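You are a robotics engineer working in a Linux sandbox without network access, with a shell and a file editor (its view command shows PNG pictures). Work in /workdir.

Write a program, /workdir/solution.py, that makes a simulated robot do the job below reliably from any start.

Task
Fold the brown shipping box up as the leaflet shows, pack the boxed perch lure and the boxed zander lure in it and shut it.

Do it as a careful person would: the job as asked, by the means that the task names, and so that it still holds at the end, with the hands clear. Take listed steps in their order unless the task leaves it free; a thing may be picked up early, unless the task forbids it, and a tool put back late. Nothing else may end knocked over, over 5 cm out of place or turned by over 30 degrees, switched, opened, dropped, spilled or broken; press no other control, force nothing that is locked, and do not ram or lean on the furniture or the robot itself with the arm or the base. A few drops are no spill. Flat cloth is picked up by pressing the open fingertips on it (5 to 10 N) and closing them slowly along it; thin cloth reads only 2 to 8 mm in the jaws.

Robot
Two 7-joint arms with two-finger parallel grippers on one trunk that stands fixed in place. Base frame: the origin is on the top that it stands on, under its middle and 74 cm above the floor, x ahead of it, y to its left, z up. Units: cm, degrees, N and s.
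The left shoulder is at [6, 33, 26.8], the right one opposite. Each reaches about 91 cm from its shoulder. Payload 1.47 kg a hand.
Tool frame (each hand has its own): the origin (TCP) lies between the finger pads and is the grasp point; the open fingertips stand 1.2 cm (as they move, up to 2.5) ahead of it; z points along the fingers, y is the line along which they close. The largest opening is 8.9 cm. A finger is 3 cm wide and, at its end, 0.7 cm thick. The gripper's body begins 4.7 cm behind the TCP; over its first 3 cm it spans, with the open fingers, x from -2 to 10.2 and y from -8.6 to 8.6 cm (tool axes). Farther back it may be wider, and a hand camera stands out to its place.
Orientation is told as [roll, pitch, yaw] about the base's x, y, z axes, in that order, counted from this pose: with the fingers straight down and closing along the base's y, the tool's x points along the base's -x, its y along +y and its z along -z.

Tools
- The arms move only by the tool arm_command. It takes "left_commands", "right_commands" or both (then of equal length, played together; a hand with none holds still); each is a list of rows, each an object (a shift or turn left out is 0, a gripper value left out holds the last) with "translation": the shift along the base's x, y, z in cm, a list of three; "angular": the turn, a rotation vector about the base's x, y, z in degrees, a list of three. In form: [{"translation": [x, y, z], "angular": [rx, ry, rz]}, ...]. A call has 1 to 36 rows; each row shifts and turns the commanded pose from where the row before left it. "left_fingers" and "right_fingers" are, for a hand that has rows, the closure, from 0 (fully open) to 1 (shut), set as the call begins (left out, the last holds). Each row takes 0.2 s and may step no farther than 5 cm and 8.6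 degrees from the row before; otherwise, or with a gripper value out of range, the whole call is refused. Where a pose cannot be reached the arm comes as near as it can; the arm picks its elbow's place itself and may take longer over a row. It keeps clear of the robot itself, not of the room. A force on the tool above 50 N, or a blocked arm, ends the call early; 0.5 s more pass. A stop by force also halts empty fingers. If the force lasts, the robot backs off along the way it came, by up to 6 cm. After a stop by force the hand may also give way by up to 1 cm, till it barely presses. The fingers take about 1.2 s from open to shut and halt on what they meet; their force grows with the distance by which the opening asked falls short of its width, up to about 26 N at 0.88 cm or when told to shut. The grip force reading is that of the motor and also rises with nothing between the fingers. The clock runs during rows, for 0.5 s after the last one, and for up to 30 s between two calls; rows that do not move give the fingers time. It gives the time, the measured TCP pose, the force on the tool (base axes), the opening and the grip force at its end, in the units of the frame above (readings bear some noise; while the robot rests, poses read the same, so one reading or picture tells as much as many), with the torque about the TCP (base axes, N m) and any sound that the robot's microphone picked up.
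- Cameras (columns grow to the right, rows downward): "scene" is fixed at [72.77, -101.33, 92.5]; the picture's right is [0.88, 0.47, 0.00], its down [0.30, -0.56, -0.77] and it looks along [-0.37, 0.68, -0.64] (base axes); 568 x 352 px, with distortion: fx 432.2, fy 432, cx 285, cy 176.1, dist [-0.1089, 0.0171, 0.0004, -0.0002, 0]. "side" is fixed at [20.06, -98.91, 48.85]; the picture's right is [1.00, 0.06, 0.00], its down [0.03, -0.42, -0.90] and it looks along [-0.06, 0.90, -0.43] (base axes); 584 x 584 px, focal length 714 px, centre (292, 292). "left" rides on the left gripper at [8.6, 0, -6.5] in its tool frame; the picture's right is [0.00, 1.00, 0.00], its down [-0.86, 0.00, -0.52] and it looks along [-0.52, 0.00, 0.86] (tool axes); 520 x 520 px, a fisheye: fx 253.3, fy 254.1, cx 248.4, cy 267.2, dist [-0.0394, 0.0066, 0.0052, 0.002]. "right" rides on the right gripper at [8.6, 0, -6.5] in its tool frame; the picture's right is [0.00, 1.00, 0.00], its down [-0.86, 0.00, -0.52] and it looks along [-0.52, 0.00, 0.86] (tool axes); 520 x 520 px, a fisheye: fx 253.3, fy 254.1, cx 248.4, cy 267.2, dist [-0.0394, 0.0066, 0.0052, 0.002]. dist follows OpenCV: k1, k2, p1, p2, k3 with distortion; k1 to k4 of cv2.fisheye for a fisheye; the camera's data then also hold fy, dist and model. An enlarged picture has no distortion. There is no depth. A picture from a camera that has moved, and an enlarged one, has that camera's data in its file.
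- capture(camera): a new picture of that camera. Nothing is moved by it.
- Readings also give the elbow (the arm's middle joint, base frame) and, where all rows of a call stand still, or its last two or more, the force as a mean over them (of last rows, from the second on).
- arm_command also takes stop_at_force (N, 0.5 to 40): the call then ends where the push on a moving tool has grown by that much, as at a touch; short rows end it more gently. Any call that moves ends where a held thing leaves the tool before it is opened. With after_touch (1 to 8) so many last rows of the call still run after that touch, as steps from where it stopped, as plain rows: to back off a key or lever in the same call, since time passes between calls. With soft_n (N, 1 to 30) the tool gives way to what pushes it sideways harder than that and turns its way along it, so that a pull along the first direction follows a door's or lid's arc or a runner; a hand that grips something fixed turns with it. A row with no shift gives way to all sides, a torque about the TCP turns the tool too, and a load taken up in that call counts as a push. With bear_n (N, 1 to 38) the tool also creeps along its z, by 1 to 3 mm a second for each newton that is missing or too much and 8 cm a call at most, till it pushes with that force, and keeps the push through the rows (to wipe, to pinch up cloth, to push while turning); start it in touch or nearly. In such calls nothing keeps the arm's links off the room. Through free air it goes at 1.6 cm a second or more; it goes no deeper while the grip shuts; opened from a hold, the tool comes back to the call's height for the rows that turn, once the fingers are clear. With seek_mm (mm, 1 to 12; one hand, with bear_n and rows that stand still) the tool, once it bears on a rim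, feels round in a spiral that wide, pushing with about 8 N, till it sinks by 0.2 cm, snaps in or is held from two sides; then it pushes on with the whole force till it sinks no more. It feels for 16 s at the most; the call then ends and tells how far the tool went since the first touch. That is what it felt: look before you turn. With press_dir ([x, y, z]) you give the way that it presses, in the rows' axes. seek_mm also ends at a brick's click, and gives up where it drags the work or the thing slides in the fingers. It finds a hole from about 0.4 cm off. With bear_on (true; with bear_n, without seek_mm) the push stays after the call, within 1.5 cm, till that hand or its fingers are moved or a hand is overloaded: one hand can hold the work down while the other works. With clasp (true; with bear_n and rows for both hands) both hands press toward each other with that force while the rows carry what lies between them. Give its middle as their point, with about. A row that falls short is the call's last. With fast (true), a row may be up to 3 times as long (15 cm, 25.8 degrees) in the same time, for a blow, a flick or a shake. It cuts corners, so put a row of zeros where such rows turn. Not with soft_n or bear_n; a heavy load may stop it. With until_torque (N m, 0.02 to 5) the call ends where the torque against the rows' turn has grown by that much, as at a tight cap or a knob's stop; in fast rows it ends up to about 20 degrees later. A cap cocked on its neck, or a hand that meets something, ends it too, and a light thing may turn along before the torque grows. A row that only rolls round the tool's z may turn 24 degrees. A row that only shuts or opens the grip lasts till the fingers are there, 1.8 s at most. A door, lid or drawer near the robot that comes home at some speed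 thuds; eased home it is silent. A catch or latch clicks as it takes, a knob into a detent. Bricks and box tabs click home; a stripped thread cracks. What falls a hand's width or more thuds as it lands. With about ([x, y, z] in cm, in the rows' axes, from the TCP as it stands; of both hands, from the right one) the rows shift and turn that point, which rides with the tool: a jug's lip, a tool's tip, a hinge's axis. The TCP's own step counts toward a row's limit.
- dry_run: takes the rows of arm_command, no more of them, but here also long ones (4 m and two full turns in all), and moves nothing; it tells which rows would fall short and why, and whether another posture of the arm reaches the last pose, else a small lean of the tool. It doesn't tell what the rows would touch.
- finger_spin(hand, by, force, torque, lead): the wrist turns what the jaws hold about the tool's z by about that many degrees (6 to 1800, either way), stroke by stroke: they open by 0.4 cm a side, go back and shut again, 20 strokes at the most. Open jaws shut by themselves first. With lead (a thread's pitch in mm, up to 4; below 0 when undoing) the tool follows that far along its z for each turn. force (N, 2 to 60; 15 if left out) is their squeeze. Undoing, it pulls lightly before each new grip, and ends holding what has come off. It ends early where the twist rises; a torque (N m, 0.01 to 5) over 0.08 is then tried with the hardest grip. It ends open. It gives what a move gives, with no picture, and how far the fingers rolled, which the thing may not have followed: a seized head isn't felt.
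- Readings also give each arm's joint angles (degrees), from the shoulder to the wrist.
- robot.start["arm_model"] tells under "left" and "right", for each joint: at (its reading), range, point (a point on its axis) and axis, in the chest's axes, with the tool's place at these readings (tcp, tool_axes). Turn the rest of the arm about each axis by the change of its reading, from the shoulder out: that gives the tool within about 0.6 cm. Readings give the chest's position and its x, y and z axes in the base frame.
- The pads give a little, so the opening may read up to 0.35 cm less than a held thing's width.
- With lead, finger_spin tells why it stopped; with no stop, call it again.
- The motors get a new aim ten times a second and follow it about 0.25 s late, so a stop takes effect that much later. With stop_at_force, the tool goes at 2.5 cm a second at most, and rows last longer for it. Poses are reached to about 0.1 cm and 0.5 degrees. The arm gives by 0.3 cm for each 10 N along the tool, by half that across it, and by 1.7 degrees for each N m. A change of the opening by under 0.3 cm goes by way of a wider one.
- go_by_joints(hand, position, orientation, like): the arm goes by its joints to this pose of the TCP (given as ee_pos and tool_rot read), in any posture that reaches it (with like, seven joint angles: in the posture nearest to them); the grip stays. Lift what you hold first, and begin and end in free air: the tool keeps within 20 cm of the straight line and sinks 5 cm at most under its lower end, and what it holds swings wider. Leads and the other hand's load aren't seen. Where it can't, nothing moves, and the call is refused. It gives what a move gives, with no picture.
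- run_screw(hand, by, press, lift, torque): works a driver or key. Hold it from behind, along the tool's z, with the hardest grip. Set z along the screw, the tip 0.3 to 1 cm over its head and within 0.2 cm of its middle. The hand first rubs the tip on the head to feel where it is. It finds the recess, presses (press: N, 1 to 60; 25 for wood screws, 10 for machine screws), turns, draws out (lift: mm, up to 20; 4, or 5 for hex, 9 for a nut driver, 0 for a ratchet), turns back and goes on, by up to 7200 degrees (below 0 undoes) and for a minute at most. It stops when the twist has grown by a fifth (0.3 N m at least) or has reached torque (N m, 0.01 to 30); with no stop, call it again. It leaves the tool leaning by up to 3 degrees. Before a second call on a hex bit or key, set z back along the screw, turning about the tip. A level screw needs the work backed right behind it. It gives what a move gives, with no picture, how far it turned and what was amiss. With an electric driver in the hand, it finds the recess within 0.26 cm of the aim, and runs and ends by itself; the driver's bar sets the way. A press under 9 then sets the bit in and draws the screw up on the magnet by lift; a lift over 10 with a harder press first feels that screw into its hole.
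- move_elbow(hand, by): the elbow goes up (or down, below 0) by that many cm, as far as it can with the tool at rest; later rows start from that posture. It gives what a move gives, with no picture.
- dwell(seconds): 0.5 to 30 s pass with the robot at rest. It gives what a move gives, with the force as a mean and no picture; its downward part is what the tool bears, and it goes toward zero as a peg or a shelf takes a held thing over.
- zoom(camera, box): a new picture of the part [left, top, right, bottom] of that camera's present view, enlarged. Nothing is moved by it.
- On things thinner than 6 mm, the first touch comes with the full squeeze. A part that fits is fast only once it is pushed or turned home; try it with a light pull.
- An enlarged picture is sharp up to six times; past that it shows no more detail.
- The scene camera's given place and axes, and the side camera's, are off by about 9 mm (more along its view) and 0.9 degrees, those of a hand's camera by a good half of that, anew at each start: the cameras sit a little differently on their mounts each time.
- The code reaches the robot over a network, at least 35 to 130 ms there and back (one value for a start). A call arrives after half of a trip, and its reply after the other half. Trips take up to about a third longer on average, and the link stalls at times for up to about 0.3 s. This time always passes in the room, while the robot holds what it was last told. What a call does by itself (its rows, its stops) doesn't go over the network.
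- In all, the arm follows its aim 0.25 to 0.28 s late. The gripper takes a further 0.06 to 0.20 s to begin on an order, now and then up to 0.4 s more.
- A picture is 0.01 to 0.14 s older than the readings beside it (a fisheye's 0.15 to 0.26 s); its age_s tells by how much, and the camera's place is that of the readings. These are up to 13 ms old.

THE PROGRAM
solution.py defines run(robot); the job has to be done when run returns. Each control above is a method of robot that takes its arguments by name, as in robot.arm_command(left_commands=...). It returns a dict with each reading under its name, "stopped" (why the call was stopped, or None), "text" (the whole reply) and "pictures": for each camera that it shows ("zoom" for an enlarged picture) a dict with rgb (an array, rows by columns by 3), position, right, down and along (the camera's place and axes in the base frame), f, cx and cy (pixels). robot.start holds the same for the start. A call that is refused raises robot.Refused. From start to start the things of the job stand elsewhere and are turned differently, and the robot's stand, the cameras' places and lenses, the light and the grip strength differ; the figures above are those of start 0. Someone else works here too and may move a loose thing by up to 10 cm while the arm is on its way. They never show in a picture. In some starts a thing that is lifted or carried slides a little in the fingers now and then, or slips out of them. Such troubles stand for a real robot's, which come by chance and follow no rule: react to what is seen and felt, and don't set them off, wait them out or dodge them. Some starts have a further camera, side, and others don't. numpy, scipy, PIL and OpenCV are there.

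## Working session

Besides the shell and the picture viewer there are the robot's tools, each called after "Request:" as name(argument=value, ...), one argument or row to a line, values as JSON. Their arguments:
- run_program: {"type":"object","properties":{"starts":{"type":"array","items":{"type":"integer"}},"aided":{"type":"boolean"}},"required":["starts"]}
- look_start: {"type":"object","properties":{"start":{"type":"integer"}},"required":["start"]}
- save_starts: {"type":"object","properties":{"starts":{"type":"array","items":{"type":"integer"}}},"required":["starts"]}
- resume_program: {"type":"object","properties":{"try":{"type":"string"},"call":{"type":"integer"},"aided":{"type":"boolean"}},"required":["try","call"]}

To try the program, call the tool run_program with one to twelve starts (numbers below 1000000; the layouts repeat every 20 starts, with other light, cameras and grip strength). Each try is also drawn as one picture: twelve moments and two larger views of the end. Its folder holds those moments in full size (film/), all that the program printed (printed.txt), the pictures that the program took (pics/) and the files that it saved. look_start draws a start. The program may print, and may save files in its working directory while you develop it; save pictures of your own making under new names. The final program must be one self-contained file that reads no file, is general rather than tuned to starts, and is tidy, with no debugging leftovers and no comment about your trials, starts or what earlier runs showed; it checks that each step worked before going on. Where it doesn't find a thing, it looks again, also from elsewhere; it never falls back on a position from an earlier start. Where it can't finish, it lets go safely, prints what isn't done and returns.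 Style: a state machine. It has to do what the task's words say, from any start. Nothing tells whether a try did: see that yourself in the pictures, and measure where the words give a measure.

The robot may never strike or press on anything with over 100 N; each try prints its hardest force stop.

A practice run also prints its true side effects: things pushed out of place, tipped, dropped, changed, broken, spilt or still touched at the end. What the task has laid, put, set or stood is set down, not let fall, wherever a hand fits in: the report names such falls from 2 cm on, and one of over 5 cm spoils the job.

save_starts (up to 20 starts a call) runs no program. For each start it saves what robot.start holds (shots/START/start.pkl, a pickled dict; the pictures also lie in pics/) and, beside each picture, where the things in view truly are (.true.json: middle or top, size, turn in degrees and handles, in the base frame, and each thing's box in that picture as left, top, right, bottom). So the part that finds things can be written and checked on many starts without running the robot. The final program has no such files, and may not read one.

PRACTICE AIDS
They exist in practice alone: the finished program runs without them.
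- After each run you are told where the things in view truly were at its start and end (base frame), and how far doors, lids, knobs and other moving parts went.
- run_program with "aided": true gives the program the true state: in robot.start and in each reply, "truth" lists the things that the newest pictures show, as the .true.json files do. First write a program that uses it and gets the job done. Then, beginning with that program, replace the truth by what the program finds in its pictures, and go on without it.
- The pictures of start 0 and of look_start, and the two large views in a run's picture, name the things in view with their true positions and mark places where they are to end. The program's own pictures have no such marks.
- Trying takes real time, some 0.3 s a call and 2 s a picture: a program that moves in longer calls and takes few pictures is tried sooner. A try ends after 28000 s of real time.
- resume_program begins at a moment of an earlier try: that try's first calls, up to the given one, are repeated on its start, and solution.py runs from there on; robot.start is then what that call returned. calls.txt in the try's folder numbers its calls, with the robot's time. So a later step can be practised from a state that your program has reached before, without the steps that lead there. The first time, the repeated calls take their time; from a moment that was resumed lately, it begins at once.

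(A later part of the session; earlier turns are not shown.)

```bash
cd /workdir; cat dev/src/g*.py
```

```text
# ---------------------------------------------------------------- how each step is done
# A recipe tells a crew its poses in the axes of the thing worked on. It is rehearsed first and then played.

WORKER, HELPER = 'worker', 'helper'
WALL = 6.1
GRIP_DEPTH = 1.4
DRAG_SHARE = 0.7

# Grips on a lure's case: (cm off its middle, slant along it). Only the first lets the fingers pass between the back ears.
GRIPS = [(0, 0), (0, -18), (-4.5, 0), (-4.5, -18), (0, 15), (4.5, 0), (-4.5, -30)]


def backed(pose, distance=12):
    return pose @ shift(-distance * Z)


def beside(hinge, out, tilt=0):
    """Poses of an upright finger with a corner of its tip `r` out from a hinge and `z` above the table."""
    return lambda r, z, lean=0, corner=-1: finger(hinge + r * out + z * Z, out, lean, corner, tilt)


def on_panel(angle, reach):
    """Where the underside of a folded panel is, `reach` from its hinge: (out, up)."""
    c, s = cos_sin(angle)
    return reach * c + 0.15 * s, 0.15 + reach * s - 0.15 * c


def holding(x, y, camera, lean=np.zeros(3)):
    """A finger that holds the card down at (x, y); `lean` is a level vector as long as the hand's angle from upright."""
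    point = vec(x, y, 0.3)
    return turn(np.cross(Z, unit(lean)), length(lean), point) @ finger(point, camera)


def lift_by_edge(crew, at, out, width, start, end, preload, tighten):
    """Presses a fingertip against a panel's edge and takes it up along its arc, from `start` to `end` degrees."""
    r, rise = width * vec(*cos_sin(max(start, 0)))
    crew.lower(WORKER, at(r + 0.8, 0.6))
    crew.work(at(r + 0.8, -0.9), step=0.1, stop_at_force=2)
    level = -0.9 + crew.shortfall()[2] + max(rise - 1.5, 0)
    r -= 0.2
    for _ in range(5):
        crew.work(at(r, level - 0.03), step=0.2, rest=2)
        missing = preload - crew.push(out)
        if missing < 1.5:
            break
        r -= np.clip(missing / 25, 0.1, 0.5)
    radius, first = math.hypot(r, rise), math.atan2(rise, r)
    angles = np.degrees(first + np.r_[0.21:2.6:0.21, 2.85:radius:0.33] / radius)
    arc = [on_panel(angle, radius - np.interp(angle, (0, 56, 85), (0, tighten, 0))) for angle in [*angles[angles < end - 1], end]]
    crew.work(*[at(r, level - rise + z) for r, z in arc])


def crease(crew, panel, hinge, out, width, top, force, holder, tilt):
    """Raises a panel and bends it on to `top` degrees; the card springs back by some two fifths of that."""
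    at, start, reach = beside(hinge, out, tilt), crew.angle(panel), 0.7 * width
    crew.begin(at(width + 1.5, 10), backed(holder))
    crew.hold(holder, force)
    if start < 38:
        # The fingertip ends wedged on the cut edge, and has to let go before it can push the panel's face.
        lift_by_edge(crew, at, out, width, start, 85, preload=12, tighten=0.3)
        crew.work(at(1, width + 1.3), at(width + 0.6, width + 1.3), step=0.8)
    crew.lower(WORKER, at(width + 0.6, 0.45 * width))
    arc = [at(*on_panel(angle, reach), 8 * (angle - 90) / (top - 90)) for angle in np.linspace(90, top, 8)]
    crew.work(at(0.6 * width, 0.45 * width), at(0.25 * width, reach), *arc, step=0.6)
    crew.wait(4)
    crew.work(*arc[-2::-1], at(1, reach), at(2.5, 5), at(2.5, 9), at(-1, 13), step=1.5)
    crew.let_up(holder)


def fold_ear(crew, u, v, holder, spin):
    """Sweeps an ear inward, then sets its side upright again."""
    def side(r, z):
        return beside(9.4 * u * X, u * X)(r, z) @ turn(Z, spin)

    def at(x, y, z=0.7):
        return finger(vec(u * x, v * (y + 0.63), z), u * X, tilt=-22 * u * v) @ turn(Z, spin)

    def behind(angle):
        along, inward = on_panel(angle, 4.3)
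        return at(9.55 - inward - PAD, 6.3 + along)

    crew.begin(at(16.5, 9.5, 9), backed(holder))
    crew.hold(holder, 22)
    crew.lower(WORKER, at(16.5, 9.5))
    crew.work(at(12, 10.2), at(10, 10.4), at(8.2, 9.9), at(6.8, 8.6), *map(behind, np.linspace(90, 154, 7)), step=1)
    crew.wait(4)
    crew.work(*map(behind, np.linspace(140, 80, 5)), at(4.5, 8.5, 9), side(2.5, 10), side(2.5, 4), step=1.4)
    crew.work(side(-0.3, 4), step=1, rest=6)
    crew.work(side(2, 4), side(3, 12), step=1.5)
    crew.let_up(holder)


def roll_front(crew, u, holder):
    """Raises the front wall and rolls the inner wall over the ears; let go, the strip springs half way out again."""
    at = beside(vec(u, -6.65, 0), -Y)

    def rolling(angle):
        reach, lean = (np.interp(angle, (0, 45, 90, 120, 150), values) for values in ((4, 3.2, 4.2, 5, 5.75), (0, 0, 30, 27, 13)))
        c, s = cos_sin(angle)
        gap = 0.15 + PAD * abs(cos_sin(lean + angle - 90)[1])
        return at(-0.7 - reach * s + gap * c, 6.25 + reach * c + gap * s, lean, corner=0)

    crew.begin(at(14.3, 10), backed(holder))
    crew.hold(holder, 34)
    lift_by_edge(crew, at, -Y, 12.8, crew.angle('front wall'), 55, preload=11, tighten=0.25)
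    crew.work(at(6.3, 9.8), at(4.5, 9.5), at(3, 10), at(0.1, 10), step=0.6, rest=2)
    crew.work(*map(rolling, np.linspace(0, 150, 21)), step=0.5, angle=4)
    crew.wait(4)
    crew.work(*map(rolling, (135, 120, 105, 90)), at(-1, 13, 10, corner=0), step=1)
    crew.let_up(holder)


def lock_front(crew, u, way, holder):
    """Takes the curled strip between the jaws, stands it up, squeezes it and presses the tabs into their slots."""
    def astride(r, z, lean):
        tip = vec(u, -6.65 - r, z)
        return turn(X, lean, tip) @ finger(tip + 2.25 * Y, way * X, opening=4.5)

    def at(z):
        return finger(vec(u, -6.3, z), way * X)

    r = 2 + WALL * cos_sin(crew.angle('front wall'))[0]
    crew.begin(astride(r, 11, 42), backed(holder), opening=4.5)
    crew.hold(holder, 22)
    crew.lower(WORKER, astride(r, 4.3, 42))
    crew.work(astride(0.3, 4.3, 42), astride(0.3, 3.6, 28), astride(0.3, 1.5, 0), step=0.4, angle=3)
    crew.let_up(holder)
    crew.pinch(at(1.4), 0.6, 1.3)
    # Opened under load, the pads draw the inner wall down, so that its tabs dip into the slots.
    crew.work(at(0.55), step=0.15, rest=2)
    crew.work(at(0.55), opening=3, rest=4)
    crew.work(at(8))
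    crew.work(at(7), opening=0, rest=3)
    crew.work(at(5.8), step=0.15, rest=3)
    crew.work(at(13))


def raise_back(crew, u, holder):
    """Takes the lid by a wing and swings it up with the back wall; the wing pivots a little between the pads."""
    start = max(crew.angle('back wall'), 0)

    def at(angle, back=0):
        pinch = apply(turn(X, angle, vec(0, 6.65, 0.15)), vec((8.97 * u, 18.9, 3.3)))[0]
        return backed(finger(pinch, -Y, 0.75 * angle - 20), back - 1.8)

    crew.begin(at(start, 11), backed(holder), opening=2.6)
    crew.hold(holder, 22)
    crew.lower(WORKER, at(start))
    crew.pinch(at(start), 0.1, 0.8)
    crew.work(*map(at, np.linspace(start, 88, 22)))
    crew.wait(4)
    crew.work(*map(at, np.linspace(88, 52, 8)))
    crew.work(at(52), opening=2.6, rest=3)
    crew.work(at(52, 12))
    crew.let_up(holder)


def shut_lid(crew, tilt):
    """One hand backs the front wall while the other brings the lid over; the first then tucks the flap in and presses."""
    def front(y, z, lean):
        return finger(vec(0, y, z), -Y, lean, corner=-1, tilt=-0.4 * tilt, opening=3)

    def under(wall, lid, lean, reach=3.8):
        y, z = WALL * vec(*cos_sin(wall)) + on_panel(wall + lid, reach)
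        return finger(vec(0, 6.65 + y, z), Y, lean, corner=-1, tilt=tilt)

    def over(lid):
        return under(90, lid, max(28 - 0.4 * lid, 0))

    def on_flap(lid, flap, reach, gap=0):
        y, z = 12.25 * vec(*cos_sin(90 + lid)) + on_panel(90 + lid + flap, reach)
        return front(6.65 + y - gap, WALL + z, 5)

    low, flap = min(crew.angle('back wall'), 45) - 11, crew.angle('flap')
    crew.begin(shift(vec(0, 3, 10)) @ under(low, 0, 42, 14), front(-8.5, 12, 25), opening=0, helper_opening=3)
    crew.lower(HELPER, front(-8, 4.8, 25))
    crew.move({HELPER: [front(-6.85, 4.8, 25)]}, step=0.5)
    crew.work(under(low, 0, 42, 14), under(low + 2, 0, 42, 10.5), step=1.5)
    crew.work(under(45, 0, 42, 10.5), under(55, 0, 42, 9.5), under(65, 0, 42, 7), under(75, 1, 38, 4.5),
              under(83, 2, 33), under(90, 3, 28), step=0.8, rest=2)
    crew.work(*map(over, np.linspace(6, 60, 17)), step=0.3, rest=8)
    crew.move({HELPER: [front(-10, 5.5, 22), front(-10, 11, 12), on_flap(60, flap - 15, 4.2, 1), on_flap(60, flap, 4.2)]},
              step=1.5, angle=5, rest=2)
    tuck = [(60, 88, 4.1), (60, 98, 3.9), (60, 110, 3.7), (63, 110, 3.5), (66, 109, 3.3), (70, 106, 3), (73, 103, 2.7)]
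    crew.move({WORKER: [over(lid) for lid, _, _ in tuck] + [over(77)], HELPER: [on_flap(*each) for each in tuck]}, step=0.2, rest=2)
    crew.move({HELPER: [front(-6.6, 7.6, 8), front(-6.6, 12.5, 8), front(-4.4, 12.5, 8)]}, step=1)
    crew.move({HELPER: [front(-4.4, 9, 8)]}, step=0.4, rest=2)
    crew.work(shift(vec(0, 2, 6)) @ over(77), shift(vec(0, 4, 10)) @ over(77), step=1)
    crew.move({HELPER: [front(-4.4, 6.3, 8)]}, step=0.2)
    crew.wait(4)
    crew.move({HELPER: [front(-4.4, 7.3, 8)]}, step=0.2)
    crew.move({HELPER: [front(-6, 16, 8)]}, step=1.5)


def case_grip(way, grip):
    """The pose of a hand that grips across a case, with the camera one `way` along it."""
    offset, slant = grip
    return finger(vec(way * offset, 0, CASE[2] - GRIP_DEPTH + abs(slant) / 55), way * X, slant, opening=CASE[1])


def pick_case(crew, way, grip):
    pose = case_grip(way, grip)
    crew.begin(shift(9 * Z) @ pose, opening=6.8)
    crew.lower(WORKER, pose)
    crew.pinch(pose, CASE[1] - 0.6, CASE[1] + 0.6)
    crew.work(shift(6 * Z) @ pose, step=1)


def put_case(crew, way, edge=CASE[1] / 2, lean=0, grip=GRIPS[0], slid=0):
    """Sets a case down on its back edge, the hand leaning clear of the front wall or of the case before it."""
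    def at(y, z, lean=lean):
        return shift(vec(-slid, y, z)) @ turn(X, -lean) @ shift(-CASE[1] / 2 * Y) @ case_grip(way, grip)

    ahead = 0.4 * (edge > 3)
    crew.begin(at(edge - ahead, 9, 0))
    crew.work(at(edge - ahead, 7.5), angle=4)
    crew.lower(WORKER, at(edge - ahead, 4))
    crew.work(at(edge - ahead, 1.4), at(edge, 0.9), at(edge, -0.5), step=0.15, stop_at_force=2)
    down = shift(crew.shortfall()) @ at(edge, -0.5)
    crew.work(down, opening=CASE[1] + 0.8, rest=4)
    crew.work(backed(down, 3), step=0.5)
    crew.work(backed(down, 8), at(edge, 14, 0))


def either_way(recipe, **details):
    return [partial(recipe, way=way, **details) for way in (1, -1)]


def slide_box(crew, grip, way):
    """Takes the box by a raised wall and slides it over the table through the poses of `way`."""
    crew.begin(backed(grip, 9), opening=3.6)
    crew.lower(WORKER, grip)
    crew.pinch(grip, 0.1, 1.3)
    crew.work(*way @ grip, step=1.6, angle=6, rest=2)
    crew.work(way[-1] @ grip, opening=3.6, rest=3)
    crew.work(way[-1] @ backed(grip, 11))


def drag_blank(crew, press, offset):
    """Draws the flat blank along under a fingertip, which gains on it as it goes."""
    end = shift(offset / DRAG_SHARE) @ press
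    crew.begin(backed(press))
    crew.lower(WORKER, backed(press, 0.9))
    crew.land(WORKER, press, 8)
    crew.stands_on(end)
    crew.work(end, step=0.6, bear_n=8)
    crew.work(backed(end, 16))


def stand_by(crew, pose, helper=None):
    crew.begin(*[pose, helper][:1 + (helper is not None)], opening=WIDEST, helper_opening=WIDEST)


@dataclass
class Step:
    """A step, the recipes that can do it and the angles that it should leave.

    It is done when the angles are within `limits` and its `sound` was heard; `states` are the angles that a try may leave.
    """
    name: str
    recipes: list
    leaves: dict = field(default_factory=dict)
    limits: dict = field(default_factory=dict)
    states: list = ()
    sound: str = ''
    lure: str = None
    hands: tuple = tuple(SIDE)


def swept(panel, low=0, step=5):
    return [{panel: angle} for angle in range(low, 111, step)]


def sideways_creases(u, y, **details):
    """Ways to crease a panel at the box's side, with the hands leaning apart or alike to suit where the arms come from."""
    ways = [(holding(-5 * u, y, -u * X, -10 * u * X), 0)]
    for v in (1, -1):
        ways += [(holding(-2.5 * u, y, -v * Y, 14 * v * Y), 15 * u * v), (holding(-4.2 * u, y, -v * Y, -14 * v * Y), 15 * u * v),
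                 (holding(-4.2 * u, y, -v * Y, 14 * v * Y), 0)]
    return [partial(crease, out=u * X, holder=holder, tilt=tilt, **details) for holder, tilt in ways]


def side_step(side, u):
    panel = f'{side} side'
    recipes = sideways_creases(u, 0, panel=panel, hinge=9.4 * u * X, width=WALL, top=158, force=22)
    return Step(f'raise the {panel}', recipes, {panel: 88, **{f'{side} {end} ear': -24 for end in ALONG}}, {panel: (78, 110)}, swept(panel))


def ear_step(side, end):
    panel, u, v = f'{side} {end} ear', ACROSS[side], ALONG[end]
    ways = [(holding(-5 * u, 0, -u * X, -10 * u * X), 0), (holding(-5.3 * u, -1.3 * v, -u * X, vec(-2 * u, 12 * v, 0)), 0),
            (holding(-3 * u, -10.5 * v, v * Y), 180), (holding(3 * u, -10.5 * v, -v * Y, -14 * v * Y), 180)]
    recipes = [partial(fold_ear, u=u, v=v, holder=holder, spin=spin) for holder, spin in ways]
    return Step(f'fold the {panel} in', recipes, {panel: 87}, {panel: (75, 110)}, swept(panel, -30))


def strip(wall, curl):
    return {'front wall': wall, 'wall top': curl, 'inner wall': curl}


LOCKED = {'front wall': 90, 'wall top': 82, 'inner wall': 98}
STRIP_STATES = [LOCKED, strip(88, 75), *(strip(wall, curl) for wall in range(0, 78, 7) for curl in range(0, 61, 12))]


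def roll_step():
    recipes = [partial(roll_front, u=u, holder=holder) for u in (1, -1)
               for holder in (holding(-1.5 * u, 3.2, Y, vec(-8 * u, 12, 0)), holding(-u, 4, -u * X, 20 * Y))]
    return Step('roll the front wall over', recipes, strip(45, 50), {'inner wall': (30, 125)}, STRIP_STATES)


def lock_step():
    recipes = [partial(lock_front, u=2.5 * u, way=way, holder=holder) for u in (1, -1) for way in (1, -1)
               for holder in (holding(-u, 4.6, -u * X, 22 * Y), holding(-3 * u, 3, Y, vec(-6 * u, 10, 0)))]
    return Step('lock the front wall', recipes, LOCKED, {'front wall': (80, 100), 'inner wall': (80, 125)}, STRIP_STATES, 'click')


def wing_step(side, u):
    panel = f'{side} wing'
    recipes = sideways_creases(u, 20, panel=panel, hinge=vec(8.97 * u, 20.85, 0), width=5.28, top=162, force=26)
    return Step(f'crease the {panel}', recipes, {panel: 92}, {panel: (80, 115)}, swept(panel))


def flap_step():
    recipes = [partial(crease, panel='flap', hinge=vec(-2 * u, 25.05, 0), out=Y, width=5.25, top=138, force=30, holder=holder, tilt=0)
               for u in (1, -1) for holder in (holding(0.5 * u, 16.5, u * X, -18 * Y), holding(0, 16.5, -Y, -22 * Y))]
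    return Step('crease the flap', recipes, {'flap': 77}, {'flap': (60, 115)}, swept('flap'))


def back_step():
    recipes = [partial(raise_back, u=u, holder=holder) for u in (1, -1)
               for holder in (holding(-3 * u, -2, -Y, vec(-6 * u, -6, 0)), holding(-3 * u, -2.3, Y, -12 * Y))]
    return Step('raise the back wall', recipes, {'back wall': 39}, {'back wall': (28, 110)}, swept('back wall', step=3))


def pack_step(lure, edge, lean):
    return Step(f'pack the {lure} lure', either_way(put_case, edge=edge, lean=lean), lure=lure)


def shut_step():
    leaves = {'back wall': 89, 'lid': 91, 'flap': 88}
    states = [{'back wall': wall, 'lid': lid, 'flap': 80} for wall in range(34, 95, 5) for lid in range(0, 85, 6)]
    return Step('shut the lid', [partial(shut_lid, tilt=tilt) for tilt in (0, 20, -20)], leaves,
                {'lid': (84, 100), 'back wall': (80, 98)}, [leaves, *states])


def stages():
    """The job's stages in their order; the steps within a stage may come in any order."""
    return [[side_step(side, u) for side, u in ACROSS.items()],
            [ear_step(side, end) for side in ACROSS for end in ALONG],
            [roll_step()],
            [lock_step()],
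            [*(wing_step(side, u) for side, u in ACROSS.items()), flap_step()],
            [back_step()],
            [pack_step('perch', 0.2, 20)],
            [pack_step('zander', 5.5, 15)],
            [shut_step()]]
```

```bash
cd /workdir; cat dev/src/i*.py
```

```text
# ---------------------------------------------------------------- the job

class Crew(Rehearsal):
    """Plays a recipe with the robot's hands."""

    def __init__(self, job, plan, thing):
        super().__init__(thing)
        self.job, self.hands = job, job.hands
        self.hand = dict(zip((WORKER, HELPER), plan.hands))
        self.asked = None

    def begin(self, *poses, **openings):
        self.move({role: [pose] for role, pose in zip(self.hand, poses)}, step=1.5)

    def move(self, ways, opening=None, **options):
        self.asked = next(iter(ways.values()))[-1]
        return self.hands.move({self.hand[role]: self.thing.pose @ np.array(way) for role, way in ways.items()},
                               opening={self.hand[role]: width for role, width in (opening or {}).items()}, **options)

    def hold(self, pose, force):
        super().hold(pose, force)
        self.job.confirm(self.thing, self.hand[WORKER])

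    def land(self, role, pose, force):
        self.move({role: [backed(pose, -0.6)]}, step=0.15, stop_at_force=2)
        self.bear(role, force, rest=7, bear_on=True)
        if self.hands.force(self.hand[role])[2] < force / 2:
            raise Setback('the finger found nothing to bear on')

    def bear(self, role, force, **options):
        hand = self.hand[role]
        self.hands.move({hand: [self.hands.aim[hand]]}, bear_n=force, press_dir=[0, 0, -1], **options)

    def pinch(self, pose, thinnest, thickest):
        super().pinch(pose, thinnest, thickest)
        if not thinnest < self.hands.opening(self.hand[WORKER]) < thickest:
            raise Setback('the jaws did not close on what they should')

    def let_up(self, pose):
        self.bear(HELPER, 5, rest=4)
        super().let_up(pose)

    def wait(self, seconds):
        self.hands.wait(seconds)

    def push(self, direction):
        return self.hands.force(self.hand[WORKER]) @ self.thing.pose[:3, :3] @ direction

    def shortfall(self):
        return position(np.linalg.inv(self.thing.pose) @ self.hands.aim[self.hand[WORKER]]) - position(self.asked)


TABLE = Thing('table', BOARD, np.zeros(3))
SURVEY = [((33, 19, 29), (1, 0, 0), 0), ((30, 15, 29), (-0.9, -0.44, 0), -28)]


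class Job:
    """The state machine: each state is a method that returns the next one."""

    def __init__(self, robot):
        self.hands = Hands(robot)
        self.room = Room(self.hands)
        self.eyes = Eyes(self.hands)
        self.planner = Planner(self.hands, self.room)
        self.stages, self.step, self.plan = stages(), None, None
        self.box, self.board, self.arrived = None, None, False
        self.lures, self.packed = {}, set()
        self.seen, self.carrier, self.grip, self.spot, self.postures = False, None, None, None, {}
        self.tries, self.looks = Counter(), 0

    def run(self):
        state = self.survey
        while state:
            try:
                self.room.enter(self.box)
                state = state()
            except Setback as setback:
                print(f'Setback: {setback}.')
                self.planner.shunned += [(hand, self.postures[hand]) for hand in setback.hands]
                self.room.walls -= 2 * isinstance(setback, Bump)
                state = self.recover
            except Stuck as reason:
                print(f'Cannot go on: {reason}.')
                state = self.finish

    def count(self, what, limit):
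        self.tries[what] += 1
        if self.tries[what] > limit:
            raise Stuck(f'too many tries to {what}')

    def is_done(self, step):
        if step.lure:
            return step.lure in self.packed
        return step.sound in self.hands.heard and all(low <= self.box.angles.get(panel, 0) <= high
                                                      for panel, (low, high) in step.limits.items())

    def left_to_do(self):
        stages = [[step for step in stage if not (self.box and self.is_done(step))] for stage in self.stages]
        return [stage for stage in stages if stage]

    # ------------------------------------------------------------ states

    def survey(self):
        """Looks the table over with both hands and finds the blank, the board, the leaflet and the table's edge."""
        self.count('survey the table', 3)
        pictures = []
        for point, out, lean in SURVEY:
            left, right = (finger(vec(*point) * (1, side, 1), unit(vec(*out) * (1, side, 1)), lean) for side in (1, -1))
            self.approach(self.planner.cast([partial(stand_by, pose=left, helper=right)], TABLE, ['left']))
            pictures += self.eyes.look()
        box = self.eyes.calibrate(pictures)
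        board = box and self.eyes.best(self.eyes.search(Thing('box', BOARD), pictures, ~box.footprint(1)), pictures, 0)
        if not board:
            raise Setback('the blank and the board were not both found')
        self.box, self.board = box, board
        for name in ('perch', 'zander'):
            guess = Thing(name, CARD, board.place, BOARD_TOP)
            self.lures[name] = self.eyes.find(guess, pictures) or guess
        chart(self.room, self.eyes, pictures, self.box, self.board)
        self.planner.lay_grid(self.box.place[2])
        return self.choose

    def choose(self):
        """Picks the next step that can be done with the box where it is."""
        stages = self.left_to_do()
        if not stages:
            return self.finish
        self.step = stages[0][0]
        if self.carrier:
            self.plan = self.carrying(self.step.recipes, self.box) if self.grip == GRIPS[0] else None
            return self.put if self.plan else self.set_aside
        if self.step.lure and not self.seen:
            return self.find_lure
        if self.step.lure and self.planner.straight_pick(self.step, self.lures[self.step.lure], self.box):
            return self.pick
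        for needed in (0.4 if self.arrived else ROOMY, 0):
            options = [(self.planner.plan(step, self.box, needed), step) for step in stages[0]]
            self.plan, self.step = max(options, key=lambda option: option[0].score if option[0] else -np.inf)
            if self.plan:
                self.arrived = False
                return self.pick if self.step.lure else self.fold
            relocation = self.planner.relocation(stages, self.box, ROOMY * bool(needed))
            if relocation:
                return partial(self.relocate, *relocation)
        raise Stuck('there is no place for the box where the arms can do the next step')

    def relocate(self, plan, place, last):
        self.count('move the box', 30)
        self.step = None
        plan.recipe(self.prepare(plan, self.box))
        self.box.place, self.arrived = place, last
        return self.examine

    def fold(self):
        self.count(self.step.name, 7)
        self.plan.recipe(self.prepare(self.plan, self.box))
        self.box.angles.update(self.step.leaves)
        return self.examine

    def examine(self):
        """Finds the box again and measures the panels of the step just tried."""
        pictures = self.eyes.look()
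        box, states = self.eyes.find(self.box, pictures), self.step and self.step.states
        if box is None and states:
            box = self.eyes.find(self.eyes.measure(self.box, pictures, states)[0], pictures)
        if box is None:
            return self.look_again
        self.box = box
        if states:
            self.box, lead = self.eyes.measure(box, pictures, states)
            if self.looks < 2 and lead < (3 if self.is_done(self.step) else 8):
                self.box = box
                return self.look_again
            self.report(self.step)
        self.step, self.looks = None, 0
        return self.choose

    def look_again(self):
        self.looks += 1
        if self.looks > 8:
            raise Stuck('the box is nowhere to be seen')
        self.view(self.box)
        return self.examine

    def find_lure(self):
        """Looks where the lure was last, from one side after another, and then round the box and the board."""
        name = self.step.lure
        self.count(f'find the {name} lure', 20)
        self.view((self.lures[name], self.lures[name], self.box, self.board)[self.looks % 4])
        self.looks += 1
        return self.check_lure

    def check_lure(self):
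        """Tells whether the lure lies in the box and, if it does not, how it can be picked up."""
        pictures, last = self.eyes.look(), replace(self.lures[self.step.lure], behind=self.box)
        guesses = [last, *(last.changed(thing.place) for thing in (self.box, self.board) if self.looks > 2)]
        lure = last if last.share_inside() > 0.95 and self.eyes.mottled(last, pictures) else None
        lure = lure or next(filter(None, (self.eyes.find(guess, pictures) for guess in guesses)), None)
        if lure is None:
            return self.find_lure
        lure.level = BOARD_TOP if BOARD.covers(0, apply(np.linalg.inv(self.board.pose), position(lure.pose)[None]))[0] else 0.35
        self.lures[lure.name], self.looks = lure, 0
        inside = lure.share_inside() > 0.95
        self.room.low = signed_distance(self.board.footprint() | lure.footprint(1) & ~inside)
        if inside:
            self.packed.add(lure.name)
            self.report(self.step)
            return self.choose
        picks = {hand: self.planner.cast(either_way(pick_case, grip=GRIPS[0]), lure, [hand], ROOMY) for hand in SIDE}
        self.step.hands, self.seen = [hand for hand in SIDE if picks[hand]] or SIDE, True
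        return self.choose

    def pick(self):
        """Picks the lure up, if need be with a grip that serves only to bring it into better reach."""
        self.count(self.step.name, 10)
        lure = self.lures[self.step.lure]
        lure.behind = self.box
        plan, self.spot = self.planner.straight_pick(self.step, lure, self.box), None
        if plan is None:
            plan, self.spot = self.planner.awkward_pick(self.step, lure, self.box)
        if plan is None:
            self.planner.failed += [(self.step.name, self.box.place, 9)] * 2
            return self.choose
        crew = self.prepare(plan, lure)
        self.carrier, self.grip = plan.hands[0], plan.recipe.keywords['grip']
        plan.recipe(crew)
        return self.choose

    def put(self):
        """Looks how far the lure has slid in the fingers, and sets it down in the box."""
        crew = self.prepare(self.plan, self.box)
        held = self.held()
        seen = self.eyes.fit(held, self.eyes.look(self.carrier), reaches=(2.5, 1.5, 0.7, 0.4))
        slid = (position(seen.pose) - position(held.pose)) @ self.box.pose[:3, 0]
        if abs(slid) > 2.8:
            return self.set_aside
        self.plan.recipe(crew, slid=np.clip(slid, -1.2, 1.2))
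        self.let_go()
        return self.check_lure

    def set_aside(self, anywhere=False):
        """Sets the lure down on the table, at a spot from where it can go straight into the box."""
        lure = self.lures[self.step.lure]
        for spot in filter(None, [self.spot, *self.planner.free_spots(lure, self.box)[:150:2], lure]):
            plan = self.carrying(either_way(put_case, grip=self.grip), spot)
            if plan and (anywhere or spot is lure or self.planner.straight_pick(self.step, spot, self.box)):
                self.approach(plan)
                plan.recipe(Crew(self, plan, spot))
                self.let_go()
                return self.check_lure
        raise Stuck(f'there is no place to set the {lure.name} lure down')

    def recover(self):
        """Lifts the hands, notes whether a lure is still held and looks at the box anew."""
        self.count('recover', 30)
        self.hands.wait(0.5)
        if self.carrier and abs(self.hands.opening(self.carrier) - CASE[1]) > 0.4:
            self.let_go()
        self.seen = False
        self.withdraw()
        return self.examine if self.box else self.survey

    def finish(self):
        try:
            if self.carrier:
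                self.step = self.left_to_do()[0][0]
                self.set_aside(anywhere=True)
            self.withdraw()
        except (Setback, Stuck) as setback:
            print(f'The hands could not be cleared: {setback}.')
        left = [step.name for stage in self.left_to_do() for step in stage]
        print(f'Not done: {"; ".join(left)}.' if left else 'The box is folded, packed and shut.')

    # ------------------------------------------------------------ what the states share

    def report(self, step):
        print(f'{"Done" if self.is_done(step) else "Not done yet"}: {step.name}.')
        if self.is_done(step):
            self.planner.shunned.clear()
        else:
            self.planner.failed.append((step.name, self.box.place, 4))

    def carrying(self, recipes, thing):
        return self.planner.cast(recipes, thing, [self.carrier], loaded={self.carrier: [self.hands.joints(self.carrier)]})

    def held(self):
        """The lure where it would be if it sat in the fingers as gripped."""
        pose = self.hands.pose(self.carrier) @ np.linalg.inv(case_grip(1, self.grip))
        yaw = math.degrees(math.atan2(pose[1, 0], pose[0, 0]))
        return Thing(self.left_to_do()[0][0].lure, CARD, vec(*pose[:2, 3], yaw), pose[2, 3])

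    def let_go(self):
        """Notes that the lure has left the hand, under which it is to be looked for."""
        lure = self.held()
        self.lures[lure.name] = replace(lure, level=0.35)
        self.carrier, self.seen = None, False

    def withdraw(self):
        for hand in SIDE:
            pose = self.hands.aim[hand] = self.hands.pose(hand)
            if hand != self.carrier and 0.15 < self.hands.opening(hand) < CASE[1] + 0.4:
                self.hands.open({hand: self.hands.opening(hand) + 2})
            for _ in range(8 * (pose[2, 3] < 16)):
                with suppress(OutOfReach):
                    self.hands.move({hand: [shift((17 - pose[2, 3]) * Z) @ pose]}, step=1.2)
                    break

    def view(self, thing):
        """Brings a hand's camera over a thing, each time from another side."""
        self.tries['views'] += 1
        workers = [hand for hand in SIDE if hand != self.carrier]
        for offsets, turned in itertools.product(((2, -5), (9, -13)), (0, 45, -45, 90)):
            outs = [turn(Z, 70 * self.tries['views'] + turned + side)[:3, 0] for side in (0, 180)]
            recipes = [partial(stand_by, pose=finger(offset * out + 20 * Z, out)) for offset in offsets for out in outs]
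            plan = self.planner.cast(recipes, thing, workers, 0.5)
            if plan:
                return self.approach(plan)
        raise Setback('no hand can be brought to look there')

    def confirm(self, thing, *cameras):
        """Takes a last look before a thing is touched."""
        pictures = self.eyes.look(*cameras)
        if cameras and self.eyes.quality(thing, pictures)[1] < 30:
            return
        found = self.eyes.find(thing, pictures)
        if found is None or length((found.place - thing.place)[:2]) > 20:
            raise Setback(f'the {thing.name} is not to be seen')
        change = wrap(found.place - thing.place)
        distance = length(change * (1, 1, 0.3))
        thing.place = thing.place + change * (0.6 if distance < 0.6 else 1)
        if distance > 2:
            raise Setback(f'the {thing.name} has moved')

    def prepare(self, plan, thing):
        """Brings the hands to where a plan begins, checks that it can be played and gives the crew to play it."""
        self.approach(plan)
        self.hands.check_reach(dict(zip(plan.hands, plan.ways)))
        self.confirm(thing)
        return Crew(self, plan, thing)

    def approach(self, plan):
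        """Takes both hands to where a plan begins, one after the other, parking them first if they are in each other's way."""
        if plan is None:
            raise Setback('the arms cannot reach there')
        self.postures = dict(zip(plan.hands, plan.joints))
        widths = {hand: width for hand, width in zip(plan.hands, plan.openings) if hand != self.carrier}
        balked = [hand for hand, _ in self.planner.shunned[-1:]]
        goals = sorted(zip(plan.hands, plan.joints, plan.poses), key=lambda goal: goal[0] in balked)
        parks = [(hand, joints, None) for hand in SIDE if hand != self.carrier for joints in self.planner.parking(hand)[::2]]
        detours = [[]] + [[park] for park in parks] + [[a, b] for a, b in itertools.permutations(parks, 2) if a[0] != b[0]]
        for detour, order in itertools.product(detours, (goals, goals[::-1])):
            at, legs = {hand: self.hands.joints(hand) for hand in SIDE}, []
            for n, (hand, joints, pose) in enumerate(detour + order):
                clearance = partial(self.clearance, hand, at[OTHER[hand]])
                if np.abs(joints - at[hand]).max() < 1.5:
                    continue
                if n <= len(detour) and mutual_room(arm_balls(hand, joints), arm_balls(OTHER[hand], at[OTHER[hand]]), False) < 0:
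                    break
                waypoints = hand == self.carrier and route(at[hand], joints, partial(clearance, gently=True)) or route(at[hand], joints, clearance)
                if waypoints is None:
                    break
                legs.append((hand, waypoints, pose))
                at[hand] = joints
            else:
                self.hands.open({hand: min(width, self.hands.opening(hand)) for hand, width in widths.items()})
                for leg in legs:
                    travel(self.hands, *leg)
                return self.hands.open(widths)
        raise Setback('no free way was found for the arms')

    def clearance(self, hand, other_joints, joints, gently=False):
        """How clear an arm on its way is of the room, the table, the other arm and the box.

        A lure that is carried `gently` stays low, level and over the table.
        """
        room, balls = self.planner.arm_room(hand, joints)
        tool = tool_pose(hand, joints)
        small = jaw_balls(tool, self.hands.opening(hand))
        if hand == self.carrier:
            small = np.concatenate([small, apply(tool @ np.linalg.inv(case_grip(1, self.grip)), block((-6, -2, 2, 6), (-1, 1), [1]))], -2)
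        low = np.concatenate([balls[..., WRIST_AND_HAND, :], small], -2)
        gaps = np.minimum(low[..., 2] - 3.5, self.room.to_box(low) - 2) - np.r_[RADIUS[WRIST_AND_HAND], [2] * small.shape[-2]]
        rooms = [room, gaps.min(-1), self.room.distance(small).min(-1) - 2,
                 mutual_room(balls, arm_balls(OTHER[hand], other_joints), False) - 1.5]
        if gently:
            rooms += [20 - tool[..., 2, 3], 20 * (-0.93 - tool[..., 2, 2] - self.grip[1] / 250), -3 - on_map(self.room.off_table, position(tool))]
        return np.stack(rooms, -1)


def run(robot):
    Job(robot).run()
```

```bash
cd /workdir; cat dev/src/e*.py
```

```text
# ---------------------------------------------------------------- seeing

# A thing's colour next to the table's, as tests that must all hold: weights of log red, green and blue, and a least sum.
# The first test alone brings out its edges. The box is brown, the perch lure's card green and the zander lure's yellow.
TINTS = {'table': vec((-1, 0, 1, -0.16)), 'box': vec((1, 0, -1, 0.22)),
         'perch': vec((-1.5, 1.8, -0.3, 0), (0, 6, -6, -0.3)),
         'zander': vec((0, 1.5, -1.5, 0.38), (8, -8, 0, 0.32), (-8, 8, 0, -2.2))}

# How well an outline must agree with the pictures to be taken at all, and to be taken without a further search.
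LIKELY, SURE = 0.3, 0.65


def robot_blobs(hands, viewer):
    """Balls (centre, radius) that cover what the robot may hide from a hand's camera."""
    links = [(start, end, radius + 0.8) for start, end, radius in STAND]
    for hand in SIDE:
        joints = position(arm_frames(hand, hands.joints(hand)))
        links += [(joints[a], joints[b], radius) for a, b, radius in ((0, 2, 8), (2, 4, 8.5), (4, 6, 6))
                  if hand != viewer or a == 0]
        half, tip = hands.opening(hand) / 2, tip_ahead(hands.opening(hand))
        parts = [((0, 0, -15), (0, 0, -7), 5.5), ((-4, 0, -10), (9, 0, -8.5), 3)] if hand != viewer else []
        for side in (1, -1):
            parts += [((x, side * (half + 0.5), tip - 0.6), (x, side * (half + 0.8), tip - 4), 1.15) for x in (-1, 0, 1)]
            parts += [((0, side * (half + 1), tip - 4.6), (0, side * (half + 3.8), tip - 6.4), 2),
                      ((0, side * (half + 3.8), tip - 6.4), (0, 0, -5), 2)]
        links += [(*apply(hands.pose(hand), vec(start, end)), radius) for start, end, radius in parts]
    return [(centre, radius) for start, end, radius in links
            for centre in np.linspace(np.maximum(start, (-99, -99, 0)), end, 2 + int(2 * length(end - start) / radius))]


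class Picture:
    """A hand camera's picture in log colours, with a mask of what the robot does not hide."""

    def __init__(self, shot, hand, hands, eyes):
        self.shot, self.hand, self.eyes = shot, hand, eyes
        self.mount = shift(vec(*shot['position']))
        self.mount[:3, :3] = np.column_stack([shot['right'], shot['down'], shot['along']])
        self.logs = np.log(cv2.GaussianBlur(np.asarray(shot['rgb'], np.float32), (0, 0), 0.7) + 4)
        self.bright, self.tints = self.logs.mean(2), {}
        clear = (self.bright > math.log(13)).astype(np.uint8)
        clear[int(shot['cy'] + 0.6 * shot['f']):] = 0
        centres, radii = map(np.array, zip(*robot_blobs(hands, hand)))
        pixels, ahead = self.project(centres)
        distances = length(centres - position(self.mount))
        for pixel, distance, radius in zip(pixels[ahead], distances[ahead], radii[ahead]):
            size = shot['f'] * math.asin(min(radius / distance, 0.6))
            cv2.circle(clear, np.round(pixel).astype(int).tolist(), round(size), 0, -1)
        self.clear = cv2.erode(clear, np.ones((7, 7)), borderValue=0)

    @property
    def pose(self):
        error = self.eyes.errors[self.hand]
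        return self.mount @ moved(np.eye(4), error[:3], error[3:])

    def project(self, points, pose=None):
        pose = self.pose if pose is None else pose
        local = (points - position(pose)) @ pose[:3, :3]
        sideways = length(local[..., :2]) + 1e-9
        angle = np.arctan2(sideways, local[..., 2])
        spread = angle * np.polyval([*self.shot['dist'][::-1], 1], np.minimum(angle, 1.4) ** 2) / sideways
        scale, centre = vec(self.shot['f'], self.shot['fy']), vec(self.shot['cx'], self.shot['cy'])
        return centre + scale * local[..., :2] * spread[..., None], angle < 1.45

    @staticmethod
    def sample(image, pixels):
        rows_and_columns = [pixels[..., 1].ravel(), pixels[..., 0].ravel()]
        return ndimage.map_coordinates(image, rows_and_columns, np.float32, order=1).reshape(pixels.shape[:-1])

    def at(self, image, points):
        """The image's values where these points show, and whether they show."""
        pixels, ahead = self.project(points)
        return self.sample(image, pixels), ahead & (self.sample(self.clear, pixels) > 0.5)

    def tint(self, name, tests=None):
        """Above 0 where the colour is the thing's."""
        if (name, tests) not in self.tints:
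            colours = self.logs - self.eyes.table_colour[self.hand]
            self.tints[name, tests] = np.min([colours @ test[:3] - test[3] for test in TINTS[name][:tests]], 0)
        return self.tints[name, tests]

    def silhouette(self, thing):
        mask = np.zeros(self.clear.shape, np.uint8)
        for frame, rim in zip(thing.frames(), thing.shape.rims):
            pixels, ahead = self.project(apply(frame, rim))
            if ahead.sum() > 2:
                cv2.fillPoly(mask, [np.round(pixels[ahead] * 16).astype(np.int32)], 1, shift=4)
        return mask


def in_sight(thing, points, eye):
    """Whether none of the thing's panels lies between the eye and each point."""
    free = np.ones(len(points), bool)
    for i, frame in enumerate(np.linalg.inv(thing.frames())):
        start, rays = apply(frame, points), apply(frame, eye[None]) - apply(frame, points)
        share = (thing.shape.height - start[:, 2]) / (rays[:, 2] + 1e-9)
        between = (share * length(rays) > 0.4) & (share < 1)
        free[between] &= ~thing.shape.covers(i, (start + share[:, None] * rays)[between], 0.1)
    return free


class Edges:
    """A thing's edges as one picture should show them, and how strongly it shows edges beside each."""
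    OFFSETS = np.linspace(-1, 1, 41)

    def __init__(self, thing, picture, reach):
        shape, eye = thing.shape, position(picture.pose)
        frames = thing.frames()
        points = dot(frames[shape.owner, :3, :3], shape.marks[:, None]) + position(frames[shape.owner])
        tangents = dot(frames[shape.owner, :3, :3], shape.tangents[:, None])
        creased = np.array([abs(thing.angles.get(name, 0)) > 15 for name in shape.names])[shape.owner] | ~shape.hinged
        shown = picture.at(picture.clear, points)[1] & in_sight(thing, points, eye) & in_sight(thing.behind or thing, points, eye)
        self.marks = np.flatnonzero(creased & shown)
        points, tangents, owner = points[self.marks], tangents[self.marks], shape.owner[self.marks]
        across = unit(np.cross(tangents, points - eye))
        self.pixels = picture.project(points)[0]
        along = picture.project(points + 0.25 * tangents)[0] - self.pixels
        self.normals = unit(along[:, ::-1] * (1, -1))
        self.scale = np.abs(dot(picture.project(points + 0.1 * across)[0] - self.pixels, self.normals)) * 10
        self.share = np.minimum(length(along) * 4 / self.scale, 1)

        # Against the table an edge shows as a step in colour; against card or the brown floor, as a change of brightness.
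        covered = picture.silhouette(thing)
        probe = self.normals * (2 + 0.3 * self.scale[:, None])
        self.outward = np.round(picture.sample(covered, self.pixels - probe) - picture.sample(covered, self.pixels + probe))
        neighbour = np.where(shape.hinged[self.marks], np.array(shape.parents)[owner], owner)
        bulge = np.maximum(*[np.abs(dot(frames[i, :3, 2], across)) for i in (owner, neighbour)])
        self.rim = self.outward * bulge * shape.thickness / 2 * self.scale
        self.steps = self.OFFSETS * np.maximum(reach * self.scale, 2.5)[:, None]
        line = self.pixels[:, None] + (self.rim[:, None] + self.steps)[..., None] * self.normals[:, None]
        strip = line + np.multiply.outer([-1, 0, 1], along)[:, :, None]
        tints, brights = ([picture.sample(image, strip + side * self.normals[:, None]).mean(0) for side in (-half, half)]
                          for image, half in ((picture.tint(thing.name, 1), 1.5), (picture.bright, 1)))
        colour, shade = self.outward[:, None] * (tints[0] - tints[1]) / (0.06 if shape is CARD else 0.1), np.abs(brights[0] - brights[1]) / 0.05
        within, beyond = (picture.sample(picture.tint(thing.name), line[np.arange(len(line)), 20 + side * self.outward.astype(int)])
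                          for side in (-20, 20))
        self.coloured = (self.outward != 0) & ((beyond < 0) | (thing.shape is not BLANK))
        self.own = (within > -0.25) | (thing.shape is not CARD)
        self.strength = np.where(self.coloured[:, None], colour, shade * (np.minimum(*tints) > -0.05)) * picture.sample(picture.clear, line)

    def matches(self):
        """Each edge's distance in pixels from the best edge in the picture, and how far that is to be trusted."""
        best = np.argmax(np.sqrt(np.maximum(self.strength, 0)) * (1 - 0.4 * self.OFFSETS ** 2), 1)
        peak = self.strength[np.arange(len(best)), best]
        near = np.abs(self.steps - self.steps[np.arange(len(best)), best, None]) < 3
        weights = np.maximum(self.strength - 0.6 * peak[:, None], 0) * near + 1e-9
        trust = np.clip(peak - 0.7, 0, 1) * self.share * np.where(self.coloured, 1, 0.25)
        return (weights * self.steps).sum(1) / weights.sum(1), trust * (best > 0) * (best < len(self.OFFSETS) - 1)

    def agreement(self):
        """For each edge, from -1 if the picture shows none near to 1 if it shows a clear one."""
        return np.clip((self.strength * (1 - 0.5 * self.OFFSETS ** 2)).max(1) * self.own - 1, -1, 1) * self.share


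def best_places(grid, yaws, points, kinds, maps, count=5):
    """The few places on a grid where a pattern of points gathers most, each point from the map of its kind in `maps(yaw)`."""
    rows, columns, _ = grid.shape
    scores = np.zeros((len(yaws), rows, columns), np.float32)
    for score, yaw in zip(scores, yaws):
        padded = np.pad(maps(yaw), ((0, 0), (40, 40), (40, 40)))
        cells = np.round(apply(turn(Z, yaw), points)[:, :2] / length(grid[1, 0] - grid[0, 0])).astype(int) + 40
        for kind, (i, j) in zip(kinds, cells):
            score += padded[kind, i:i + rows, j:j + columns]
    peaks = np.argwhere((scores == ndimage.maximum_filter(scores, 7, mode='wrap')) & (scores > max(0.4 * scores.max(), 0)))
    return [vec(*grid[i, j, :2], yaws[k]) for k, i, j in sorted(peaks, key=lambda peak: -scores[tuple(peak)])[:count]]


class Eyes:
    """Takes pictures, fits the things to them and learns on the way how the cameras sit on their mounts."""

    def __init__(self, hands):
        self.hands = hands
        self.errors, self.certainty, self.table_colour = dict.fromkeys(SIDE, np.zeros(6)), None, {}

    def look(self, *cameras):
        self.hands.wait(0.5)
        return [Picture(self.hands.call('capture', camera=hand)['pictures'][hand], hand, self.hands, self) for hand in cameras or SIDE]

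    def learn_table_colour(self, pictures):
        """The table is the least red of what lies round the robot's feet."""
        for hand in SIDE:
            colours = []
            for picture in (picture for picture in pictures if picture.hand == hand):
                pixels, ahead = picture.project(block(range(-4, 27), range(-36, 37), [0]))
                pixels = pixels[ahead & (picture.sample(picture.clear, pixels) > 0.5)].astype(int)
                colours.append(picture.logs[pixels[:, 1], pixels[:, 0]])
            colours = np.concatenate(colours)
            warmth = colours[:, 0] - colours[:, 2]
            self.table_colour[hand] = np.median(colours[np.abs(warmth - np.percentile(warmth, 15)) < 0.05], 0)

    def evidence(self, name, pictures, height, slack=0.):
        """A map of how much the pictures show of a thing's colour at that height: from -1 (none) to 1, and 0 where hidden."""
        seen = [picture.at(picture.tint(name), MAP + height * Z) for picture in pictures]
        votes = sum(np.clip((values + slack) * 15, -1, 1) * shown for values, shown in seen)
        return votes / np.maximum(sum(shown * 1 for _, shown in seen), 1)

    def fit(self, thing, pictures, free=(), reaches=(1.2, 0.7, 0.4, 0.4), learn=False):
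        """The thing, moved and with its `free` panels turned so that its edges lie on those in the pictures."""
        count = 4 + len(free)
        size = count + 12 + 6 * len(pictures)
        firmness = 0.5 if thing.level > 3 else 1e6
        prior = np.diag(np.r_[[0.01] * 3, firmness, [0.02] * len(free), [0] * 12, np.tile([100] * 3 + [50] * 3, len(pictures))])
        prior[count:count + 12, count:count + 12] = self.certainty + (0 if learn else 1e6) * np.eye(12)
        total = np.zeros(size)

        def altered(change):
            angles = {name: thing.angles.get(name, 0) + change[4 + k] for k, name in enumerate(free)}
            return replace(thing.changed(thing.place + change[:3], **angles), level=thing.level + change[3])

        def marks(change):
            frames = altered(change).frames()[thing.shape.owner]
            return dot(frames[:, :3, :3], thing.shape.marks[:, None]) + position(frames)

        for reach in reaches:
            points = marks(np.zeros(count))
            nudged = [marks(0.05 * step) for step in np.eye(count)]
            slopes, misses, trusts = [], [], []
            for n, picture in enumerate(pictures):
                edges = Edges(thing, picture, reach)
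                seen = [picture.project(each[edges.marks])[0] for each in nudged]
                seen += [picture.project(points[edges.marks], picture.pose @ moved(np.eye(4), step[:3], step[3:]))[0] for step in 0.05 * np.eye(6)]
                effect = dot(np.array(seen) - edges.pixels, edges.normals).T / 0.05
                slope = np.zeros((len(effect), size))
                slope[:, :count] = effect[:, :count]
                for first in (count + 6 * list(SIDE).index(picture.hand), count + 12 + 6 * n):
                    slope[:, first:first + 6] = effect[:, count:]
                slopes.append(slope)
                miss, trust = edges.matches()
                misses.append(miss)
                trusts.append(trust)
            slope, miss, trust = map(np.concatenate, (slopes, misses, trusts))
            change = np.zeros(size)
            for tolerance in np.geomspace(6 * reach, 0.8, 6):
                weights = trust / (1 + ((miss - slope @ change) / tolerance) ** 2) ** 2
                normal = slope.T * weights @ slope + prior
                change = np.linalg.solve(normal, slope.T * weights @ miss - prior @ total)
            thing = altered(change)
            total[:count + 12] += change[:count + 12]
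            for k, hand in enumerate(SIDE):
                self.errors[hand] = self.errors[hand] + change[count + 6 * k:count + 6 * k + 6]
        if learn:
            self.certainty = np.linalg.inv(np.linalg.inv(normal)[count:count + 12, count:count + 12])
        return thing

    def quality(self, thing, pictures):
        """How well the thing's outline agrees with the pictures, from -1 to 1, and on how many points that rests."""
        edges = [Edges(thing, picture, 0.35) for picture in pictures]
        agreement = np.concatenate([each.agreement()[each.outward != 0] for each in edges])
        return agreement.sum() / (sum(each.share[each.outward != 0].sum() for each in edges) + 5), len(agreement)

    def measure(self, thing, pictures, states):
        """The thing as it is believed to be or in one of these states, whichever explains the pictures best.

        Also gives its lead over the states that differ much from it.
        """
        options = [thing, *(thing.changed(**state) for state in states)]
        scores = np.array([self.likeness(option, pictures) for option in options])
        angles = np.array([[option.angles.get(panel, 0) for panel in states[0]] for option in options])
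        best = np.argmax(scores - np.minimum(np.abs(angles - angles[0]).max(1) / 8, 2))
        lead = scores[best] - scores[np.abs(angles - angles[best]).max(1) > 20].max()
        return self.fit(options[best], pictures, [panel for panel in states[0] if panel != 'wall top'], (0.7, 0.4, 0.3)), lead

    @staticmethod
    def likeness(thing, pictures):
        """How well the pictures show the thing's edges, less how much they show of other colours within its outline."""
        score = 0
        for picture in pictures:
            foreign = np.clip(-picture.tint(thing.name) * 15, 0, 1) * picture.clear
            pixels_per_cm = picture.shot['f'] / length(position(picture.pose) - position(thing.pose))
            score += Edges(thing, picture, 0.4).agreement().sum() - (foreign * picture.silhouette(thing)).sum() / pixels_per_cm ** 2
        return score

    def find(self, thing, pictures):
        """The thing near its last place or else anywhere; None if the pictures do not show it."""
        raised = [panel for panel, angle in thing.angles.items() if abs(angle) > 10 and panel != 'wall top']
        found = self.fit(thing, pictures, raised)
        if self.quality(found, pictures)[0] < SURE:
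            found = self.best([found, *(self.search_card if thing.shape is CARD else self.search)(thing, pictures)], pictures)
        elif thing.shape is BLANK:
            found = self.fit(found, pictures, raised, (0.4, 0.3), learn=True)
        return found and replace(found, angles=dict(thing.angles))

    def best(self, things, pictures, least=LIKELY):
        qualities = [self.quality(thing, pictures) for thing in things]
        scores = [(quality * count, n) for n, (quality, count) in enumerate(qualities) if quality > least]
        return things[max(scores)[1]] if scores else None

    def mottled(self, card, pictures):
        """Whether a card's place shows a lure's mixed colours rather than plain brown; this holds even in the box's shade."""
        points, spreads = apply(card.pose, block(np.linspace(-6, 6, 25), np.linspace(-1.6, 1.6, 9), [0.3])), []
        for picture in pictures:
            values, shown = picture.at(picture.logs @ vec(-1.3, 2.3, -1), points)
            shown &= in_sight(card.behind, points, position(picture.pose))
            if shown.mean() > 0.4:
                spreads.append(np.ptp(np.percentile(values[shown], (25, 90))))
        return bool(spreads) and np.mean(spreads) > 0.055

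    def calibrate(self, pictures):
        """Finds the flat blank and, by its outline, how the cameras sit; None if it is not to be seen."""
        self.errors, self.certainty = dict.fromkeys(SIDE, np.zeros(6)), np.eye(12) / 0.4 ** 2
        self.learn_table_colour(pictures)
        blank = self.best(self.search(Thing('box', BLANK), pictures), pictures, -0.3)
        return blank and self.best([self.fit(blank, pictures, reaches=(1.2, 0.7, 0.4, 0.4, 0.3), learn=True)], pictures)

    def search(self, thing, pictures, allowed=True):
        """The blank or the board at the few places on the `allowed` map cells where the pictures show most of its colour."""
        width = int(np.ptp(np.concatenate(thing.shape.outlines)[:, 0])) + 4
        points = thing.shape.surface(thing.angles, 3 if thing.shape is BLANK else 1.2)[0]
        if thing.shape is BOARD:
            points = points[~BOARD.covers(0, points, -2)]
        heights, levels = np.unique(np.round(points[:, 2] / 1.5) * 1.5, return_inverse=True)
        evidence = np.array([self.evidence(thing.name, pictures, height) for height in heights])
        evidence = (evidence - ndimage.grey_opening(evidence, (1, width, width))) * allowed
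        places = best_places(MAP, range(0, 360 if thing.shape is BLANK else 180, 6), points, levels, lambda yaw: evidence)
        return [self.fit(thing.changed(place), pictures, reaches=(2, 1.2, 0.7, 0.4)) for place in places]

    def search_card(self, card, pictures):
        """A card at the few places near its last one where its colour rises most over the surroundings, all along its edges."""
        steps, rise = np.arange(-27, 27, 0.25), 0
        grid = position(card.pose) + block(steps, steps, [CARD.height]).reshape(len(steps), -1, 3)
        for picture in pictures:
            values, shown = picture.at(picture.tint(card.name, 1), grid)
            near = ndimage.maximum_filter(picture.at(picture.tint(card.name), grid)[0], 4) > -0.05
            rise += np.stack(np.gradient(values), -1) * (ndimage.binary_erosion(shown) & near)[..., None]
        points, _, edges = CARD.spaced(CARD.outlines[0], 0.8, 0.5)
        places = best_places(grid, range(0, 180, 3), points, edges, lambda yaw: [
            ndimage.maximum_filter(np.clip(rise @ way[:2] * 20, -1, 1), 2) for way in apply(turn(Z, yaw), CARD.inward[0])], 12)
        places = [place + 180 * Z * round((card.place[2] - place[2]) / 180) for place in places]
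        cards = [self.fit(card.changed(place), pictures, reaches=(0.5, 0.4, 0.4)) for place in places]
        return [card for card in cards if not 0.05 < card.share_inside() < 0.95 and np.greater(self.quality(card, pictures), (0.52, 30)).all()]
```

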